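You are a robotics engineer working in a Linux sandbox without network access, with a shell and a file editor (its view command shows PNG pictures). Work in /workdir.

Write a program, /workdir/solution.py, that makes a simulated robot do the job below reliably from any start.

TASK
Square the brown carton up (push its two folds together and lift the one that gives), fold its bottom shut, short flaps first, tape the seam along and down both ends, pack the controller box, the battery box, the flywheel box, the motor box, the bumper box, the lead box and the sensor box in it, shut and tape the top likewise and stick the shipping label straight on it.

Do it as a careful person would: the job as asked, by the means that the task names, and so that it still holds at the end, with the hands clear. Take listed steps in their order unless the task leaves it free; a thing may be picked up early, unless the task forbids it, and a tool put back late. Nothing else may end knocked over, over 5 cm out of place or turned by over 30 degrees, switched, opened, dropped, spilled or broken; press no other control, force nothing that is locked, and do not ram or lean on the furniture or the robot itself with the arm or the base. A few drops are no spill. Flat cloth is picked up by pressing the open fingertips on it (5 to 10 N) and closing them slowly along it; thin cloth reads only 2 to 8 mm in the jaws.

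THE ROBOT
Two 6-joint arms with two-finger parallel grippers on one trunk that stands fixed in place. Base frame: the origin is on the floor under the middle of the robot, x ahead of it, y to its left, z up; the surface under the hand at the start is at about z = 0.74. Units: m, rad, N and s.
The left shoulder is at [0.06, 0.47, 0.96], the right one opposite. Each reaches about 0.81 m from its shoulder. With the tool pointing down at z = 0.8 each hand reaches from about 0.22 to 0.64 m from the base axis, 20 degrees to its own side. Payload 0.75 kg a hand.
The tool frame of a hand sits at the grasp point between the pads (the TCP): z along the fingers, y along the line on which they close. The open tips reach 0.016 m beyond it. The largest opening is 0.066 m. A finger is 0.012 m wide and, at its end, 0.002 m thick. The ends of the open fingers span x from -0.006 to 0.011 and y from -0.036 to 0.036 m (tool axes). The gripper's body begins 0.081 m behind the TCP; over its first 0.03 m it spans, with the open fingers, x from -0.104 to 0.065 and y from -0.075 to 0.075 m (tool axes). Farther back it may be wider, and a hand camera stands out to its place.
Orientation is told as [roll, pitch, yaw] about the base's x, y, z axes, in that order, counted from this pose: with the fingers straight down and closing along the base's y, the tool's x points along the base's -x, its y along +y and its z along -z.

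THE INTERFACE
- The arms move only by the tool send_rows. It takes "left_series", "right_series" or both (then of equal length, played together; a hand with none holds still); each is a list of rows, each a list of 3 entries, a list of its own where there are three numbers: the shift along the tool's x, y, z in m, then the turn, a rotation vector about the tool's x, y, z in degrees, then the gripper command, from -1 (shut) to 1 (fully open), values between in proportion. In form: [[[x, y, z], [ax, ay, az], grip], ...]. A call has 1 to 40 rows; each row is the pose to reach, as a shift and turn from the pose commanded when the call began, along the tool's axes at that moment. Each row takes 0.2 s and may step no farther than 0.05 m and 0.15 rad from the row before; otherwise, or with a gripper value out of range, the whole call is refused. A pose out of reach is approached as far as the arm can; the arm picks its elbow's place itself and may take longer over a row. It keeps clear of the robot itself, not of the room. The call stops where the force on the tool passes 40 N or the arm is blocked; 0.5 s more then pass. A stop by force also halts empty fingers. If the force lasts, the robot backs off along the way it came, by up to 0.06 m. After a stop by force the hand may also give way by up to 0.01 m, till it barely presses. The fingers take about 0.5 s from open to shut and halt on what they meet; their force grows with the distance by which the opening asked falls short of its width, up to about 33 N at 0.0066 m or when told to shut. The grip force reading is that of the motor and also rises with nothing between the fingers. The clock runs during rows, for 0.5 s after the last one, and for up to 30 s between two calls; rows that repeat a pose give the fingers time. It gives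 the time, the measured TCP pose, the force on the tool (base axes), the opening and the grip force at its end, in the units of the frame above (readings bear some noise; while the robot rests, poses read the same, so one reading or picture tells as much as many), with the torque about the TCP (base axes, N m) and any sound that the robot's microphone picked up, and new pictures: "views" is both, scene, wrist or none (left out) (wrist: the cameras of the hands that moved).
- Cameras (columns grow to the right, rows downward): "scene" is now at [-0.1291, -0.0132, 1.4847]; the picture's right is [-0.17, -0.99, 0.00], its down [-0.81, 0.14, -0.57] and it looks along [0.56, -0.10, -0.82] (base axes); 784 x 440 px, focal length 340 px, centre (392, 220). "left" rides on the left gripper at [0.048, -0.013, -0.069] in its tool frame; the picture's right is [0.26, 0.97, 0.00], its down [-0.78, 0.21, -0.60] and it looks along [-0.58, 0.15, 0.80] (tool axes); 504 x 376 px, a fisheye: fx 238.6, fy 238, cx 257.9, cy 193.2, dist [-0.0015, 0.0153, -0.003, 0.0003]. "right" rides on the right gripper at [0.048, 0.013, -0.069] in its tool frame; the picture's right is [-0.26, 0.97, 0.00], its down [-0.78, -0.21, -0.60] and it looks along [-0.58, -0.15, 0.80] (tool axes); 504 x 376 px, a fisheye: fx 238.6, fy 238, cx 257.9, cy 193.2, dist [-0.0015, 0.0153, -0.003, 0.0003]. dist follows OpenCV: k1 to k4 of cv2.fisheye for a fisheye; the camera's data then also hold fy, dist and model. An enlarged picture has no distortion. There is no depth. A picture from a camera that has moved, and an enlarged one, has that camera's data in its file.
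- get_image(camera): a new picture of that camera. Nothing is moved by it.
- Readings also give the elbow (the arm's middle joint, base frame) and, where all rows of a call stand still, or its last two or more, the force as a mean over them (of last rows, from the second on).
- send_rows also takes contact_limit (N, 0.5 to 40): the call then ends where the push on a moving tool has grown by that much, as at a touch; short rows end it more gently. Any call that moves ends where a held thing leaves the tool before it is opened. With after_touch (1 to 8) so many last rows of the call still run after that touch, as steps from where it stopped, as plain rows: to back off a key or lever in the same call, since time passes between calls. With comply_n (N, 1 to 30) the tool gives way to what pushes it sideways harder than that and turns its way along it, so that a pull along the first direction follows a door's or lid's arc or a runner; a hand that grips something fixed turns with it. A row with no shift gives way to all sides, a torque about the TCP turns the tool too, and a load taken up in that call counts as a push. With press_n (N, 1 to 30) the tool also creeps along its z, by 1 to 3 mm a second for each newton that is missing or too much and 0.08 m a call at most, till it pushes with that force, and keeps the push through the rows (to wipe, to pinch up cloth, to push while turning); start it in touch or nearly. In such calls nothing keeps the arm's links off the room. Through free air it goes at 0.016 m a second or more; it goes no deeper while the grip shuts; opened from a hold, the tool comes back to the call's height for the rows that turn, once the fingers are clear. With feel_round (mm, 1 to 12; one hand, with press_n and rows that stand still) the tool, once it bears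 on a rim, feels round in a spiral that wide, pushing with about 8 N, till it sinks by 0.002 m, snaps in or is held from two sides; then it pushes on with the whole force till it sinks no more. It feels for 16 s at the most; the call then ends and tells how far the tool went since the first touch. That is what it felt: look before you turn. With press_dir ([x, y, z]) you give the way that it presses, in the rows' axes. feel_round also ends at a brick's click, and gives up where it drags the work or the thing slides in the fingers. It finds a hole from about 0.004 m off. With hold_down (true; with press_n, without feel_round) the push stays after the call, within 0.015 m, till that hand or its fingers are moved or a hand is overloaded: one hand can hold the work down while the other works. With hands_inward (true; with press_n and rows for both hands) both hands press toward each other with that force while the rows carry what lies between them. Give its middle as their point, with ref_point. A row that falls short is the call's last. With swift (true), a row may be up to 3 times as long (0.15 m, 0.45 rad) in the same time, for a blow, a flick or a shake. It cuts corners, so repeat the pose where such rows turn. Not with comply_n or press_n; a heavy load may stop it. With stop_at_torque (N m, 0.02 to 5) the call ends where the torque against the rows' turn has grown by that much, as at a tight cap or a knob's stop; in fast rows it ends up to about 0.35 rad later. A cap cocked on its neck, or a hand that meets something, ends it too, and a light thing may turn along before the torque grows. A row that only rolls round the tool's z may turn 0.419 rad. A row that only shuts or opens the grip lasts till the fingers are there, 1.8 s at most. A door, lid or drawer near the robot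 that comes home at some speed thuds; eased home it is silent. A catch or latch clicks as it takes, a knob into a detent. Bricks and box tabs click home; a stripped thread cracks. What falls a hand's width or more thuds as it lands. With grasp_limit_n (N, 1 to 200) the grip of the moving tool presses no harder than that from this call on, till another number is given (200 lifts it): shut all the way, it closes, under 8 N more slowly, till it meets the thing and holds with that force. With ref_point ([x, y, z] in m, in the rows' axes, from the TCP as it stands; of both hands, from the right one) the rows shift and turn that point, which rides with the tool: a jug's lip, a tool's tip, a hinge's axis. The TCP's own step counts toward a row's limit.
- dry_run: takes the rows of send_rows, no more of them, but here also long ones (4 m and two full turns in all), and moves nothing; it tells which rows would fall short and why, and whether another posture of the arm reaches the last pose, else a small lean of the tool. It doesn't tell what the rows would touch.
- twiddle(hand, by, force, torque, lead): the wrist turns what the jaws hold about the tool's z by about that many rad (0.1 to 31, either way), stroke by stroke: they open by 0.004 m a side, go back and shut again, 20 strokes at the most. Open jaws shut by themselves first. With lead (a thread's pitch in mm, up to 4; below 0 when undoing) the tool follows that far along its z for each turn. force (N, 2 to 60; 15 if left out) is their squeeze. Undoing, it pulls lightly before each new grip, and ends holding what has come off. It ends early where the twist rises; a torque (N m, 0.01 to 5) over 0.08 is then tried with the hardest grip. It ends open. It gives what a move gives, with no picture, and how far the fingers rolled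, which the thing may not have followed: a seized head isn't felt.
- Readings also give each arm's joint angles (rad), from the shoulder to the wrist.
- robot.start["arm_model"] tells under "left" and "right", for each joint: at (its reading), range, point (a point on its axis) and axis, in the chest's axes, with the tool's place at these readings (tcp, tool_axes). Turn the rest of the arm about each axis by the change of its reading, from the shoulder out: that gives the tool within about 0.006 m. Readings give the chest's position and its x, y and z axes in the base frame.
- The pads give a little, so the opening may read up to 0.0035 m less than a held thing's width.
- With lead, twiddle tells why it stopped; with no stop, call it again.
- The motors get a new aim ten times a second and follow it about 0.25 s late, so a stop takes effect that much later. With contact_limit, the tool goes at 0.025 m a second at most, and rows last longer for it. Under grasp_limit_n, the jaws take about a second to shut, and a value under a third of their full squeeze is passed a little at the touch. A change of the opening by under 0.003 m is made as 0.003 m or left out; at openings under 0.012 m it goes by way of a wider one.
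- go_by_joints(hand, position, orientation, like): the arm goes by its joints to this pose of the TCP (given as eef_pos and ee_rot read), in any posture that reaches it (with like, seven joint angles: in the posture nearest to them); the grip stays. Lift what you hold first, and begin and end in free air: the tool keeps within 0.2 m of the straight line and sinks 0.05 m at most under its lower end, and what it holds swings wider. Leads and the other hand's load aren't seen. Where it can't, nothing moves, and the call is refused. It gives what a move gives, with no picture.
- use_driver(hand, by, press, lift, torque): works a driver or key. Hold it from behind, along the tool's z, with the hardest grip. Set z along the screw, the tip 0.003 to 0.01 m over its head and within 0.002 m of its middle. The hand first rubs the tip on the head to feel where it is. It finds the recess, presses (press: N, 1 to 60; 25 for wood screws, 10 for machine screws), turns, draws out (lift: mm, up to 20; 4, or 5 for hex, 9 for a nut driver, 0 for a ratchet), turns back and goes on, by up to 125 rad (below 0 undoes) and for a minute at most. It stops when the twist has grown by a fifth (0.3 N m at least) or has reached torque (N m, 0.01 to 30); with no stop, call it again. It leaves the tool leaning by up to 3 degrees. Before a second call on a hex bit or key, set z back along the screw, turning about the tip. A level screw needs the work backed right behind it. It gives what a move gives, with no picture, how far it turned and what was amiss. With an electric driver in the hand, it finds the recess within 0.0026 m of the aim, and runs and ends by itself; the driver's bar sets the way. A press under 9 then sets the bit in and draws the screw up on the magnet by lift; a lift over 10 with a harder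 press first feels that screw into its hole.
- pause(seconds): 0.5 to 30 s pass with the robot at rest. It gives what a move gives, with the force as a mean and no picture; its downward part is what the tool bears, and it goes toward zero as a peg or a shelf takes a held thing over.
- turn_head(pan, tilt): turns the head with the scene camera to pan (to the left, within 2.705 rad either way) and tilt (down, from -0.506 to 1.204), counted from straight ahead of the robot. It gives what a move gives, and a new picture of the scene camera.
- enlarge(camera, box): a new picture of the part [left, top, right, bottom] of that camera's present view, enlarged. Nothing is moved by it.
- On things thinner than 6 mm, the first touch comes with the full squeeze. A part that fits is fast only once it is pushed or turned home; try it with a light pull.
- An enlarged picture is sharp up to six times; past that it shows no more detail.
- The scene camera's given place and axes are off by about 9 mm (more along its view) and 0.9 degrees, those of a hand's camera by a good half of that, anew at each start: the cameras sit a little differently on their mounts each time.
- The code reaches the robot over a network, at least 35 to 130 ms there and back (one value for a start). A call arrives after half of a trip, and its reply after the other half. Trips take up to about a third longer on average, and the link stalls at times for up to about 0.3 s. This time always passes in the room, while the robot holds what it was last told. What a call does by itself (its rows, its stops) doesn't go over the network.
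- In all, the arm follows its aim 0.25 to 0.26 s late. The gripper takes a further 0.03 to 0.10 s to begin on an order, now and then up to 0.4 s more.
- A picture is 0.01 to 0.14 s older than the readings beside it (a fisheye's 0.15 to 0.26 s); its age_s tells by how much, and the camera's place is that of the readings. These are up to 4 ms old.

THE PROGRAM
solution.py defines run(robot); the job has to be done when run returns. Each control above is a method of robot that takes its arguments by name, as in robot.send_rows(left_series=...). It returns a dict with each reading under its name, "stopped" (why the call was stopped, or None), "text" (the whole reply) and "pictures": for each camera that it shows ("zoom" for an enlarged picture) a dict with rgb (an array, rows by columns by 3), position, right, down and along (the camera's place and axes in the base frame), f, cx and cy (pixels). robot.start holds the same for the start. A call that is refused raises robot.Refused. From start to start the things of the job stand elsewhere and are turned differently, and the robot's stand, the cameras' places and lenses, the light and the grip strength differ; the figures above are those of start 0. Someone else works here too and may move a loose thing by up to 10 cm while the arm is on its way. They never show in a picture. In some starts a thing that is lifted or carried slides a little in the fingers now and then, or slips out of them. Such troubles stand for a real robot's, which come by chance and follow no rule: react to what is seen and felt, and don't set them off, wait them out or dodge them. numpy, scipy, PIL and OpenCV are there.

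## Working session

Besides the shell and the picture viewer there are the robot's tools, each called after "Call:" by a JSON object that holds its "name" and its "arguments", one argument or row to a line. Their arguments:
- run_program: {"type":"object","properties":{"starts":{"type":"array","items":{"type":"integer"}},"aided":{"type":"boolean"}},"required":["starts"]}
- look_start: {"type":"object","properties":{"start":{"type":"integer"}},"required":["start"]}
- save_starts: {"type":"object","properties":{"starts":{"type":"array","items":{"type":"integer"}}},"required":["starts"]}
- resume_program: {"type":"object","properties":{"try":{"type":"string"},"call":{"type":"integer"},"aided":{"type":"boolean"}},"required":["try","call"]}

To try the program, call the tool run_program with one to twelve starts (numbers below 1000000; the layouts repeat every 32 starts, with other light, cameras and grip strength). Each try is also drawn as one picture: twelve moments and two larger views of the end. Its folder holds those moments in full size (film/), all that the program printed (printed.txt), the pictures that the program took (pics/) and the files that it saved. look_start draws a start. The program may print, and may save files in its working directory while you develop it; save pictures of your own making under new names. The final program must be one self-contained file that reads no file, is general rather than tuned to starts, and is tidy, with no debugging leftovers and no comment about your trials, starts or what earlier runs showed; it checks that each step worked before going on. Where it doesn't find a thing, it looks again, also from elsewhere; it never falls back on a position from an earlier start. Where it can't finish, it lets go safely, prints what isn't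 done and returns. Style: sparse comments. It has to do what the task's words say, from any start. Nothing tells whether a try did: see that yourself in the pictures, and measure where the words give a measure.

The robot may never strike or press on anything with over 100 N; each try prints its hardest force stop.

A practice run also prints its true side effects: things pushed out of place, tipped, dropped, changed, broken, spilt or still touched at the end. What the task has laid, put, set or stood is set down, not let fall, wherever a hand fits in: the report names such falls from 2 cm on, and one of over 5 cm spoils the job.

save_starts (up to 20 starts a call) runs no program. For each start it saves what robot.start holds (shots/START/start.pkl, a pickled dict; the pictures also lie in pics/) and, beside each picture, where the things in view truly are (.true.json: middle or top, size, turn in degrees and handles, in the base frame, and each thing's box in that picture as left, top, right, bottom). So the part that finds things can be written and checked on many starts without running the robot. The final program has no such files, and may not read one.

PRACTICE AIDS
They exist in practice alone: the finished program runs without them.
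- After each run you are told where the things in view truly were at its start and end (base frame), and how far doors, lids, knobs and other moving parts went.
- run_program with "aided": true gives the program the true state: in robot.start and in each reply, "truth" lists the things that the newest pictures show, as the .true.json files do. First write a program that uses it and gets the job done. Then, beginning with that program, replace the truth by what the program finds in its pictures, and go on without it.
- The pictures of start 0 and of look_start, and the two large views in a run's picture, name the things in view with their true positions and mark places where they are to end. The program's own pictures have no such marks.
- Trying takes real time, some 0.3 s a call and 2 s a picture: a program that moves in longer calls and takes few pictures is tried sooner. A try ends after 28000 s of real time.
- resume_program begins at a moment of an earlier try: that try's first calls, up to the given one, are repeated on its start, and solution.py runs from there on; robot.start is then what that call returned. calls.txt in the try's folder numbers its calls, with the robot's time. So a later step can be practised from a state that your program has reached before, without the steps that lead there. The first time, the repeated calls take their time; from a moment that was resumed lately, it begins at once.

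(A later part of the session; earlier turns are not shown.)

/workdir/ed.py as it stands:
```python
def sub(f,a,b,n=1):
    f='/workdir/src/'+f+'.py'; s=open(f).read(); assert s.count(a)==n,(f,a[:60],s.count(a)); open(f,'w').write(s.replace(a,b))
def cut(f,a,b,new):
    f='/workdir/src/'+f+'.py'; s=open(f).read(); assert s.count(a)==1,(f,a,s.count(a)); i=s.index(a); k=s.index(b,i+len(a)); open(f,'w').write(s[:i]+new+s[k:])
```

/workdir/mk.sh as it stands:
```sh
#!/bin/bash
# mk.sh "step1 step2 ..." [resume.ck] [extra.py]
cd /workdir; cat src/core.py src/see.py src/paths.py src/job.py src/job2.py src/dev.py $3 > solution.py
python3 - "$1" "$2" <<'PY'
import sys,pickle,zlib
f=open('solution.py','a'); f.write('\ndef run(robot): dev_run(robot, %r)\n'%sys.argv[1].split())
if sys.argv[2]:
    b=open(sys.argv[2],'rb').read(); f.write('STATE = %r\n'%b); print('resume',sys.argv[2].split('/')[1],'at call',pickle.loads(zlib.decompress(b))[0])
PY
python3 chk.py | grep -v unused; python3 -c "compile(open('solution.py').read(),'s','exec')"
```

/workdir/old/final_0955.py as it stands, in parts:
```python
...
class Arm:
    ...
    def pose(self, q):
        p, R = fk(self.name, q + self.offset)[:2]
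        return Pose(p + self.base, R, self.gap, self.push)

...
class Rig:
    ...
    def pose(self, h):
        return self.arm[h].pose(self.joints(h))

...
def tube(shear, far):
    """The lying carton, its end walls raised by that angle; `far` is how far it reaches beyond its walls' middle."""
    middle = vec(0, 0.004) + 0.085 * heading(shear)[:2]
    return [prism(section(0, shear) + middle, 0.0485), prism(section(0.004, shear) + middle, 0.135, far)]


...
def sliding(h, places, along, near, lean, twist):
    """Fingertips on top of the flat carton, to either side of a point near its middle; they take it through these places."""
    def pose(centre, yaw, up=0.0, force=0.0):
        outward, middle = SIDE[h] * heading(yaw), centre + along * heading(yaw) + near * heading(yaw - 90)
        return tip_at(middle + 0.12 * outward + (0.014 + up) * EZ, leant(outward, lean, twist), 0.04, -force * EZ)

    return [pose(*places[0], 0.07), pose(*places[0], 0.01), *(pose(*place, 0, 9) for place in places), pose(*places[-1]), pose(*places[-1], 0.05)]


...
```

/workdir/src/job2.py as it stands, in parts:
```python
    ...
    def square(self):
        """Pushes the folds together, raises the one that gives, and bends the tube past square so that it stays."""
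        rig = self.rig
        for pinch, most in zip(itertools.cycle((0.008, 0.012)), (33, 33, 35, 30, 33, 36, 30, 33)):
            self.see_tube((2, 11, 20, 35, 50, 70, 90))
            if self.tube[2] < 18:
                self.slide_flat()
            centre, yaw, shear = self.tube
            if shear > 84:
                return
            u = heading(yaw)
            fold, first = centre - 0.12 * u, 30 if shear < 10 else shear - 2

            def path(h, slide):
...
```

Call:
{"name": "run_program", "arguments": {
  "starts": [155,144,156,157],
  "aided": true
}}

```text
start 155: the program ran to its end; ended at 986 s after 484 calls; force stops 0; side effects: none; picture: runs/157_start155/film.png
truly, at the start (base frame, m): brown carton middle [0.355, -0.084, 0.742], turned -77.0 degrees; controller box middle [0.325, 0.167, 0.752], turned 179.0 degrees; brown carton inside top [0.312, -0.094, 0.828], turned -77.0 degrees; battery box middle [0.429, 0.226, 0.756], turned 13.0 degrees; flywheel box middle [0.571, 0.002, 0.75], turned -104.0 degrees; motor box middle [0.373, 0.308, 0.759], turned 87.0 degrees; bumper box middle [0.541, 0.116, 0.754], turned -10.0 degrees; lead box middle [0.585, -0.143, 0.753], turned 87.0 degrees; sensor box middle [0.561, 0.243, 0.751], turned 36.0 degrees; shipping label middle [0.666, -0.418, 0.815], turned -70.0 degrees; brown carton front bottom flap middle [0.264, -0.105, 0.742], turned to 0.0 degrees (shut 90.0, open 0.0); brown carton left wall middle [0.347, -0.049, 0.749], turned to 2.0 degrees (shut 90.0, open 0.0); brown carton left bottom flap middle [0.26, -0.07, 0.749], turned to 0.0 degrees (shut 90.0, open 0.0); brown carton back wall middle [0.394, -0.249, 0.752], turned to 178.0 degrees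 (shut 90.0, open 0.0); brown carton back bottom flap middle [0.303, -0.27, 0.752], turned to 0.0 degrees (shut 90.0, open 0.0); brown carton left top flap middle [0.435, -0.029, 0.749], turned to 0.0 degrees (shut 90.0, open 0.0)
truly, at the end (base frame, m): brown carton middle [0.27, -0.079, 0.876], turned -76.0 degrees; controller box middle [0.326, 0.391, 0.752], turned -180.0 degrees; brown carton inside top [0.354, -0.058, 0.921], turned -76.0 degrees; battery box middle [0.487, 0.376, 0.756], turned 180.0 degrees; flywheel box middle [0.324, 0.235, 0.75], turned -90.0 degrees; motor box middle [0.373, 0.308, 0.759], turned 87.0 degrees; bumper box middle [0.462, 0.3, 0.754], turned 0.0 degrees; lead box middle [0.441, 0.224, 0.753], turned -180.0 degrees; sensor box middle [0.561, 0.243, 0.751], turned 36.0 degrees; shipping label middle [0.666, -0.418, 0.815], turned -70.0 degrees; red tape gun middle [0.409, -0.47, 0.769], turned 3.0 degrees; brown carton right bottom flap middle [0.384, -0.174, 0.966], turned to 0.3 degrees (shut 90.0, open 0.0); brown carton right wall middle [0.384, -0.175, 0.876], turned to 90.6 degrees (shut 90.0, open 0.0)
truly, parts that move: brown carton front bottom flap turns from 90 (shut) to 0 (open) degrees: 0 at the start, 0 to 0.9 on the way, 0.4 at the end; brown carton left wall turns from 90 (shut) to 0 (open) degrees: 2 at the start, 2 to 92.7 on the way, 90.6 at the end; brown carton left bottom flap turns from 90 (shut) to 0 (open) degrees: 0 at the start, -1.5 to 2.2 on the way, -1.4 at the end; brown carton back wall turns from 90 (shut) to 0 (open) degrees: 178 at the start, 45 to 178 on the way, 89.4 at the end; brown carton back bottom flap turns from 90 (shut) to 0 (open) degrees: 0 at the start, -0.1 to 0 on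 the way, -0.1 at the end; brown carton left top flap turns from 90 (shut) to 0 (open) degrees: 0 at the start, -0.2 to 0 on the way, -0.2 at the end; brown carton front top flap turns from 90 (shut) to 0 (open) degrees: 0 at the start, 0 to 0.6 on the way, 0.4 at the end; brown carton back top flap turns from 90 (shut) to 0 (open) degrees: 0 at the start, 0 to 0.1 on the way, 0.1 at the end

start 144: the program ran to its end; ended at 758 s after 356 calls; force stops 1, the hardest at 40 N; side effects: none; picture: runs/157_start144/film.png
truly, at the start (base frame, m): brown carton middle [0.43, 0.028, 0.742], turned -87.0 degrees; controller box middle [0.382, 0.239, 0.752], turned 6.0 degrees; brown carton inside top [0.386, 0.025, 0.828], turned -87.0 degrees; battery box middle [0.265, 0.237, 0.756], turned 140.0 degrees; flywheel box middle [0.482, 0.298, 0.75], turned -176.0 degrees; motor box middle [0.438, 0.459, 0.759], turned 129.0 degrees; bumper box middle [0.573, 0.382, 0.754], turned 130.0 degrees; lead box middle [0.569, 0.287, 0.753], turned -131.0 degrees; sensor box middle [0.308, 0.329, 0.751], turned 23.0 degrees; shipping label middle [0.667, -0.217, 0.815], turned -88.0 degrees; brown carton left bottom flap middle [0.338, 0.058, 0.749], turned to 0.0 degrees (shut 90.0, open 0.0); brown carton front bottom flap middle [0.336, 0.023, 0.742], turned to 0.0 degrees (shut 90.0, open 0.0); brown carton left wall middle [0.428, 0.063, 0.749], turned to 2.0 degrees (shut 90.0, open 0.0); brown carton back bottom flap middle [0.347, -0.147, 0.752], turned to 0.0 degrees (shut 90.0, open 0.0); brown carton left top flap middle [0.518, 0.069, 0.749], turned to 0.0 degrees (shut 90.0, open 0.0); brown carton back wall middle [0.44, -0.141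, 0.752], turned to 178.0 degrees (shut 90.0, open 0.0)
truly, at the end (base frame, m): brown carton middle [0.257, -0.076, 0.876], turned -76.0 degrees; controller box middle [0.315, 0.526, 0.752], turned -179.0 degrees; brown carton inside top [0.341, -0.055, 0.921], turned -76.0 degrees; battery box middle [0.318, 0.434, 0.756], turned 1.0 degrees; flywheel box middle [0.482, 0.298, 0.75], turned -176.0 degrees; motor box middle [0.438, 0.459, 0.759], turned 129.0 degrees; bumper box middle [0.573, 0.382, 0.754], turned 130.0 degrees; lead box middle [0.569, 0.287, 0.753], turned -131.0 degrees; sensor box middle [0.308, 0.329, 0.751], turned 23.0 degrees; shipping label middle [0.667, -0.217, 0.815], turned -88.0 degrees; red tape gun middle [0.41, -0.365, 0.769], turned -3.0 degrees; brown carton right bottom flap middle [0.371, -0.173, 0.966], turned to -1.2 degrees (shut 90.0, open 0.0); brown carton right wall middle [0.371, -0.172, 0.876], turned to 90.7 degrees (shut 90.0, open 0.0)
truly, parts that move: brown carton left bottom flap turns from 90 (shut) to 0 (open) degrees: 0 at the start, -0.9 to 0.3 on the way, 0.2 at the end; brown carton front bottom flap turns from 90 (shut) to 0 (open) degrees: 0 at the start, 0 to 1.2 on the way, 1 at the end; brown carton left wall turns from 90 (shut) to 0 (open) degrees: 2 at the start, 2 to 98.6 on the way, 90.7 at the end; brown carton back bottom flap turns from 90 (shut) to 0 (open) degrees: 0 at the start, -0.4 to 0 on the way, -0.4 at the end; brown carton left top flap turns from 90 (shut) to 0 (open) degrees: 0 at the start, -0.3 to 0 on the way, -0.2 at the end; brown carton back wall turns from 90 (shut) to 0 (open) degrees: 178 at the start, 45 to 178 on the way, 89.3 at the end; brown carton right bottom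 flap turns from 90 (shut) to 0 (open) degrees: -0 at the start, -2.6 to 0.7 on the way, -1.2 at the end; brown carton front top flap turns from 90 (shut) to 0 (open) degrees: 0 at the start, 0 to 0.7 on the way, 0.6 at the end
Trouble: the two hands find no posture for their work.
Trouble: the two hands find no posture for their work.
Trouble: the tape gun cannot be taken up.

start 156: the program ran to its end; ended at 914 s after 463 calls; force stops 0; side effects: none; picture: runs/157_start156/film.png
truly, at the start (base frame, m): brown carton middle [0.369, -0.042, 0.742], turned -84.0 degrees; controller box middle [0.64, 0.081, 0.752], turned -69.0 degrees; brown carton inside top [0.325, -0.046, 0.828], turned -84.0 degrees; battery box middle [0.514, 0.128, 0.756], turned 137.0 degrees; flywheel box middle [0.413, 0.227, 0.75], turned 33.0 degrees; motor box middle [0.465, 0.354, 0.759], turned -173.0 degrees; bumper box middle [0.569, 0.286, 0.754], turned 107.0 degrees; lead box middle [0.586, -0.096, 0.753], turned -88.0 degrees; sensor box middle [0.299, 0.215, 0.751], turned -72.0 degrees; shipping label middle [0.705, -0.376, 0.815], turned -85.0 degrees; brown carton left bottom flap middle [0.276, -0.017, 0.749], turned to 0.0 degrees (shut 90.0, open 0.0); brown carton front bottom flap middle [0.276, -0.052, 0.742], turned to 0.0 degrees (shut 90.0, open 0.0); brown carton left wall middle [0.366, -0.007, 0.749], turned to 2.0 degrees (shut 90.0, open 0.0); brown carton left top flap middle [0.455, 0.003, 0.749], turned to 0.0 degrees (shut 90.0, open 0.0); brown carton back bottom flap middle [0.295, -0.221, 0.752], turned to 0.0 degrees (shut 90.0, open 0.0); brown carton back wall middle [0.388, -0.21, 0.752], turned to 178.0 degrees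 (shut 90.0, open 0.0)
truly, at the end (base frame, m): brown carton middle [0.266, -0.078, 0.876], turned -73.0 degrees; controller box middle [0.415, 0.239, 0.752], turned -180.0 degrees; brown carton inside top [0.349, -0.052, 0.921], turned -73.0 degrees; battery box middle [0.339, 0.327, 0.756], turned 0.0 degrees; flywheel box middle [0.326, 0.419, 0.75], turned -90.0 degrees; motor box middle [0.465, 0.354, 0.759], turned -173.0 degrees; bumper box middle [0.569, 0.286, 0.754], turned 107.0 degrees; lead box middle [0.432, 0.433, 0.753], turned 180.0 degrees; sensor box middle [0.299, 0.215, 0.751], turned -72.0 degrees; shipping label middle [0.705, -0.376, 0.815], turned -85.0 degrees; red tape gun middle [0.444, -0.44, 0.769], turned 11.0 degrees; brown carton right bottom flap middle [0.385, -0.172, 0.966], turned to -1.0 degrees (shut 90.0, open 0.0); brown carton right wall middle [0.385, -0.171, 0.876], turned to 88.2 degrees (shut 90.0, open 0.0)
truly, parts that move: brown carton left bottom flap turns from 90 (shut) to 0 (open) degrees: 0 at the start, -1 to 0.9 on the way, -1 at the end; brown carton front bottom flap turns from 90 (shut) to 0 (open) degrees: 0 at the start, 0 to 0.9 on the way, 0.4 at the end; brown carton left wall turns from 90 (shut) to 0 (open) degrees: 2 at the start, 2 to 94.6 on the way, 88.2 at the end; brown carton left top flap turns from 90 (shut) to 0 (open) degrees: 0 at the start, -0.1 to 0 on the way, -0.1 at the end; brown carton back bottom flap turns from 90 (shut) to 0 (open) degrees: 0 at the start, -0.5 to 0.1 on the way, -0.5 at the end; brown carton back wall turns from 90 (shut) to 0 (open) degrees: 178 at the start, 45 to 178 on the way, 91.8 at the end; brown carton right bottom flap turns from 90 (shut) to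 0 (open) degrees: -0 at the start, -1 to 2.2 on the way, -1 at the end; brown carton front top flap turns from 90 (shut) to 0 (open) degrees: 0 at the start, 0 to 0.5 on the way, 0.3 at the end

start 157: the program ran to its end; ended at 601 s after 261 calls; force stops 0; side effects: none; picture: runs/157_start157/film.png
truly, at the start (base frame, m): brown carton middle [0.39, 0.072, 0.742], turned -91.0 degrees; controller box middle [0.445, 0.28, 0.752], turned 17.0 degrees; brown carton inside top [0.346, 0.072, 0.828], turned -91.0 degrees; battery box middle [0.325, 0.367, 0.756], turned 116.0 degrees; flywheel box middle [0.602, 0.138, 0.75], turned 10.0 degrees; motor box middle [0.284, 0.25, 0.759], turned -169.0 degrees; bumper box middle [0.635, 0.327, 0.754], turned 57.0 degrees; lead box middle [0.578, -0.069, 0.753], turned -67.0 degrees; sensor box middle [0.449, 0.404, 0.751], turned 156.0 degrees; shipping label middle [0.708, -0.229, 0.815], turned -106.0 degrees; brown carton left wall middle [0.391, 0.107, 0.749], turned to 2.0 degrees (shut 90.0, open 0.0); brown carton left bottom flap middle [0.301, 0.108, 0.749], turned to 0.0 degrees (shut 90.0, open 0.0); brown carton back bottom flap middle [0.293, -0.097, 0.752], turned to 0.0 degrees (shut 90.0, open 0.0); brown carton left top flap middle [0.481, 0.105, 0.749], turned to 0.0 degrees (shut 90.0, open 0.0); brown carton front bottom flap middle [0.296, 0.073, 0.742], turned to 0.0 degrees (shut 90.0, open 0.0); brown carton back wall middle [0.387, -0.098, 0.752], turned to 178.0 degrees (shut 90.0, open 0.0)
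truly, at the end (base frame, m): brown carton middle [0.273, -0.078, 0.876], turned -76.0 degrees; controller box middle [0.445, 0.28, 0.752], turned 17.0 degrees; brown carton inside top [0.357, -0.058, 0.921], turned -76.0 degrees; battery box middle [0.325, 0.367, 0.756], turned 116.0 degrees; flywheel box middle [0.602, 0.138, 0.75], turned 10.0 degrees; motor box middle [0.284, 0.25, 0.759], turned -169.0 degrees; bumper box middle [0.635, 0.327, 0.754], turned 57.0 degrees; lead box middle [0.331, 0.538, 0.753], turned 0.0 degrees; sensor box middle [0.449, 0.404, 0.751], turned 156.0 degrees; shipping label middle [0.708, -0.229, 0.815], turned -106.0 degrees; red tape gun middle [0.469, -0.396, 0.769], turned 16.0 degrees; brown carton right bottom flap middle [0.386, -0.176, 0.966], turned to -1.0 degrees (shut 90.0, open 0.0); brown carton right wall middle [0.386, -0.176, 0.876], turned to 90.3 degrees (shut 90.0, open 0.0)
truly, parts that move: brown carton left wall turns from 90 (shut) to 0 (open) degrees: 2 at the start, 2 to 96 on the way, 90.3 at the end; brown carton left bottom flap turns from 90 (shut) to 0 (open) degrees: 0 at the start, -0.8 to 1.6 on the way, 1.1 at the end; brown carton back bottom flap turns from 90 (shut) to 0 (open) degrees: 0 at the start, -0.6 to 0 on the way, -0.6 at the end; brown carton left top flap turns from 90 (shut) to 0 (open) degrees: 0 at the start, -0.1 to 0 on the way, 0 at the end; brown carton front bottom flap turns from 90 (shut) to 0 (open) degrees: 0 at the start, 0 to 1.4 on the way, 1.1 at the end; brown carton back wall turns from 90 (shut) to 0 (open) degrees: 178 at the start, 45 to 178 on the way, 89.7 at the end; brown carton back top flap turns from 90 (shut) to 0 (open) degrees: 0 at the start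, -0.7 to 0 on the way, -0.4 at the end; brown carton front top flap turns from 90 (shut) to 0 (open) degrees: 0 at the start, 0 to 1 on the way, 0.7 at the end
```

```bash
cd /workdir && python3 /tmp/sq.py 157 | cut -c1-120; for r in runs/157_*; do echo $r; grep -E "CUT|FAIL|STOP|DONE|gives|^   tube" $r/log.txt | sed -E 's/^   tube \[.*\] \S+ shear (\S+) share (\S+) err \[ *(\S+) +(\S+) *\] \S+ \S+ (\S+)/[\1 \5]/' | cut -c1-60 | tr '\n' ' '; echo; done
```

```text
157/144 1 t 0.9 1.8 n 0 gave None end [] F 178.0  STOP6l@0 -> 2.0
157/144 2 t 0.2 -0.3 n 4 gave 18/25 16 end 25/34 20 ap0.422 w172 T 133.2  -> 7.7
157/144 3 t -0.3 -0.1 n 5 gave 14/21 10 end 26/36 21 ap0.423 w172 T 132.6  -> 18.6
157/144 4 t 0.1 0.2 n 3 gave 16/24 9 end 22/31 16 ap0.421 w171 T 132.0  -> 4.0
157/144 5 t 0.3 -0.1 n 5 gave 16/23 10 end 25/35 21 ap0.422 w172 T 132.6  -> 19.7
157/155 1 t 0.3 1.8 n 6 gave 15/17 15 end 28/34 25 ap0.421 w171 T 135.3  -> 4.2
157/155 2 t -1.1 -0.2 n 6 gave 14/21 10 end 29/37 23 ap0.420 w172 T 134.5  -> 6.7
157/155 3 t -0.0 -0.2 n 6 gave 13/20 9 end 28/35 25 ap0.421 w171 T 134.1  -> 3.3
157/155 4 t 0.1 0.5 n 4 gave 14/18 9 end 24/30 21 ap0.421 w171 T 134.5  -> 10.5
157/155 5 t -0.0 -0.4 n 6 gave 14/20 10 end 25/32 23 ap0.421 w171 T 135.0  -> 12.7
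157/155 6 t -0.0 0.1 n 6 gave 13/21 9 end 28/36 24 ap0.420 w171 T 133.1  -> 91.1
157/156 1 t 0.6 1.5 n 5 gave 20/27 17 end 27/34 23 ap0.422 w171 T 135.1  -> 4.3
157/156 2 t 0.0 0.6 n 5 gave 14/21 11 end 27/33 22 ap0.421 w171 T 133.1  -> 6.6
157/156 3 t 0.1 -0.7 n 7 gave 14/20 10 end 28/36 25 ap0.422 w171 T 134.7  -> 3.2
157/156 4 t 0.8 0.5 n 4 gave 14/18 10 end 25/30 21 ap0.422 w171 T 132.9  -> 11.2
157/156 5 t -0.6 -0.3 n 5 gave 14/20 10 end 25/32 23 ap0.422 w171 T 132.6  -> 12.9
157/156 6 t 0.8 0.3 n 6 gave 14/20 10 end 29/35 26 ap0.421 w172 T 132.8  -> 90.9
157/157 1 t 1.2 3.1 n 6 gave 18/26 18 end 27/35 23 ap0.422 w172 T 135.3  -> 15.7
157/157 2 t -0.2 0.2 n 5 gave 16/24 12 end 27/35 23 ap0.422 w171 T 134.4  -> 18.0
runs/157_start144
[2 2.0] [2 2.0] [2 2.0] [2 2.0]    #151 send_rows STOP stopped in row 6 (left hand): the for gives False 0.0 178.0 [2 2.0] [2 2.0] gives True 0.0063 133.2 CUT 0 133.2 [5 7.7] [5 7.7] [2 2.0] [2 2.0] gives True 0.0076 132.6 CUT 1 123.9 [17 18.6] [17 18.6] [2 2.0] [2 2.0] gives True 0.005 132.0 CUT 0 132.0 [2 4.0] [2 4.0] [2 2.0] [2 2.0] gives True 0.0061 132.6 CUT 2 115.9 [20 19.7] [20 19.7] gives True 0.0029 137.8 CUT 3 110.4 [23 22.8] FAIL #309 square:1857>agree:522 Cramped('the two hands find  [23 22.8] FAIL #314 square:1857>agree:522 Cramped('the two hands find  FAIL #319 lay_gun_aside:2318>take_gun:2222 Failed('the tape  [23 22.8] [23 22.8] gives True 0.0042 136.4 [90 90.5] [90 90.5] [90 90.5] DONE 
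runs/157_start155
[2 2.0] [2 2.0] [2 2.0] [2 2.0] gives True 0.0093 135.3 CUT 0 135.3 [2 4.2] [2 4.2] [2 2.0] [2 2.0] gives True 0.0074 134.5 CUT 1 128.7 [8 6.7] [8 6.7] [2 2.0] [2 2.0] gives True 0.0078 134.1 CUT 0 134.1 [2 3.3] [2 3.3] [2 2.0] [2 2.0] gives True 0.0081 134.5 CUT 2 117.2 [8 10.5] [8 10.5] [2 2.0] [2 2.0] gives True 0.0085 135.0 CUT 3 109.6 [11 12.7] [11 12.7] [2 2.0] [2 2.0] gives True 0.0065 133.1 [90 91.1] [90 91.1] [90 91.1] DONE 
runs/157_start156
[2 2.0] [2 2.0] [2 2.0] [2 2.0] gives True 0.009 135.1 CUT 0 135.1 [2 4.3] [2 4.3] [2 2.0] [2 2.0] gives True 0.0061 133.1 CUT 1 127.5 [5 6.6] [5 6.6] [2 2.0] [2 2.0] gives True 0.0089 134.7 CUT 0 134.7 [2 3.2] [2 3.2] [2 2.0] [2 2.0] gives True 0.0066 132.9 CUT 2 115.2 [8 11.2] [8 11.2] [2 2.0] [2 2.0] gives True 0.0061 132.6 CUT 3 108.8 [11 12.9] [11 12.9] [2 2.0] [2 2.0] gives True 0.0061 132.8 [90 90.9] [90 90.9] [90 90.9] DONE 
runs/157_start157
[2 2.0] [2 2.0] [2 2.0] [2 2.0] gives True 0.0092 135.3 CUT 0 135.3 [17 15.7] [17 15.7] [2 2.0] [2 2.0] gives True 0.008 134.4 CUT 1 125.6 [20 18.0] [20 18.0] gives True 0.0056 139.4 CUT 0 139.4 [20 19.8] [20 19.8] gives True 0.003 136.2 CUT 2 120.4 [20 19.4] [20 19.4] gives True 0.0046 137.2 CUT 3 110.2 [23 21.2] [23 21.2] gives True 0.0049 137.4 [90 91.1] [90 91.1] [90 91.1] DONE 
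```

```bash
cd /workdir && python3 - <<'E'
from ed import *
sub('job2',"if self.tube[2] < 18:","if self.tube[2] < 25:")
sub('paths',"[pose(*places[0], 0.07), pose(*places[0], 0.01)","[pose(*places[0], 0.08), pose(*places[0], 0.01)")
E
./mk.sh "$(cat ALL)"
```

```text
undefined self top
```

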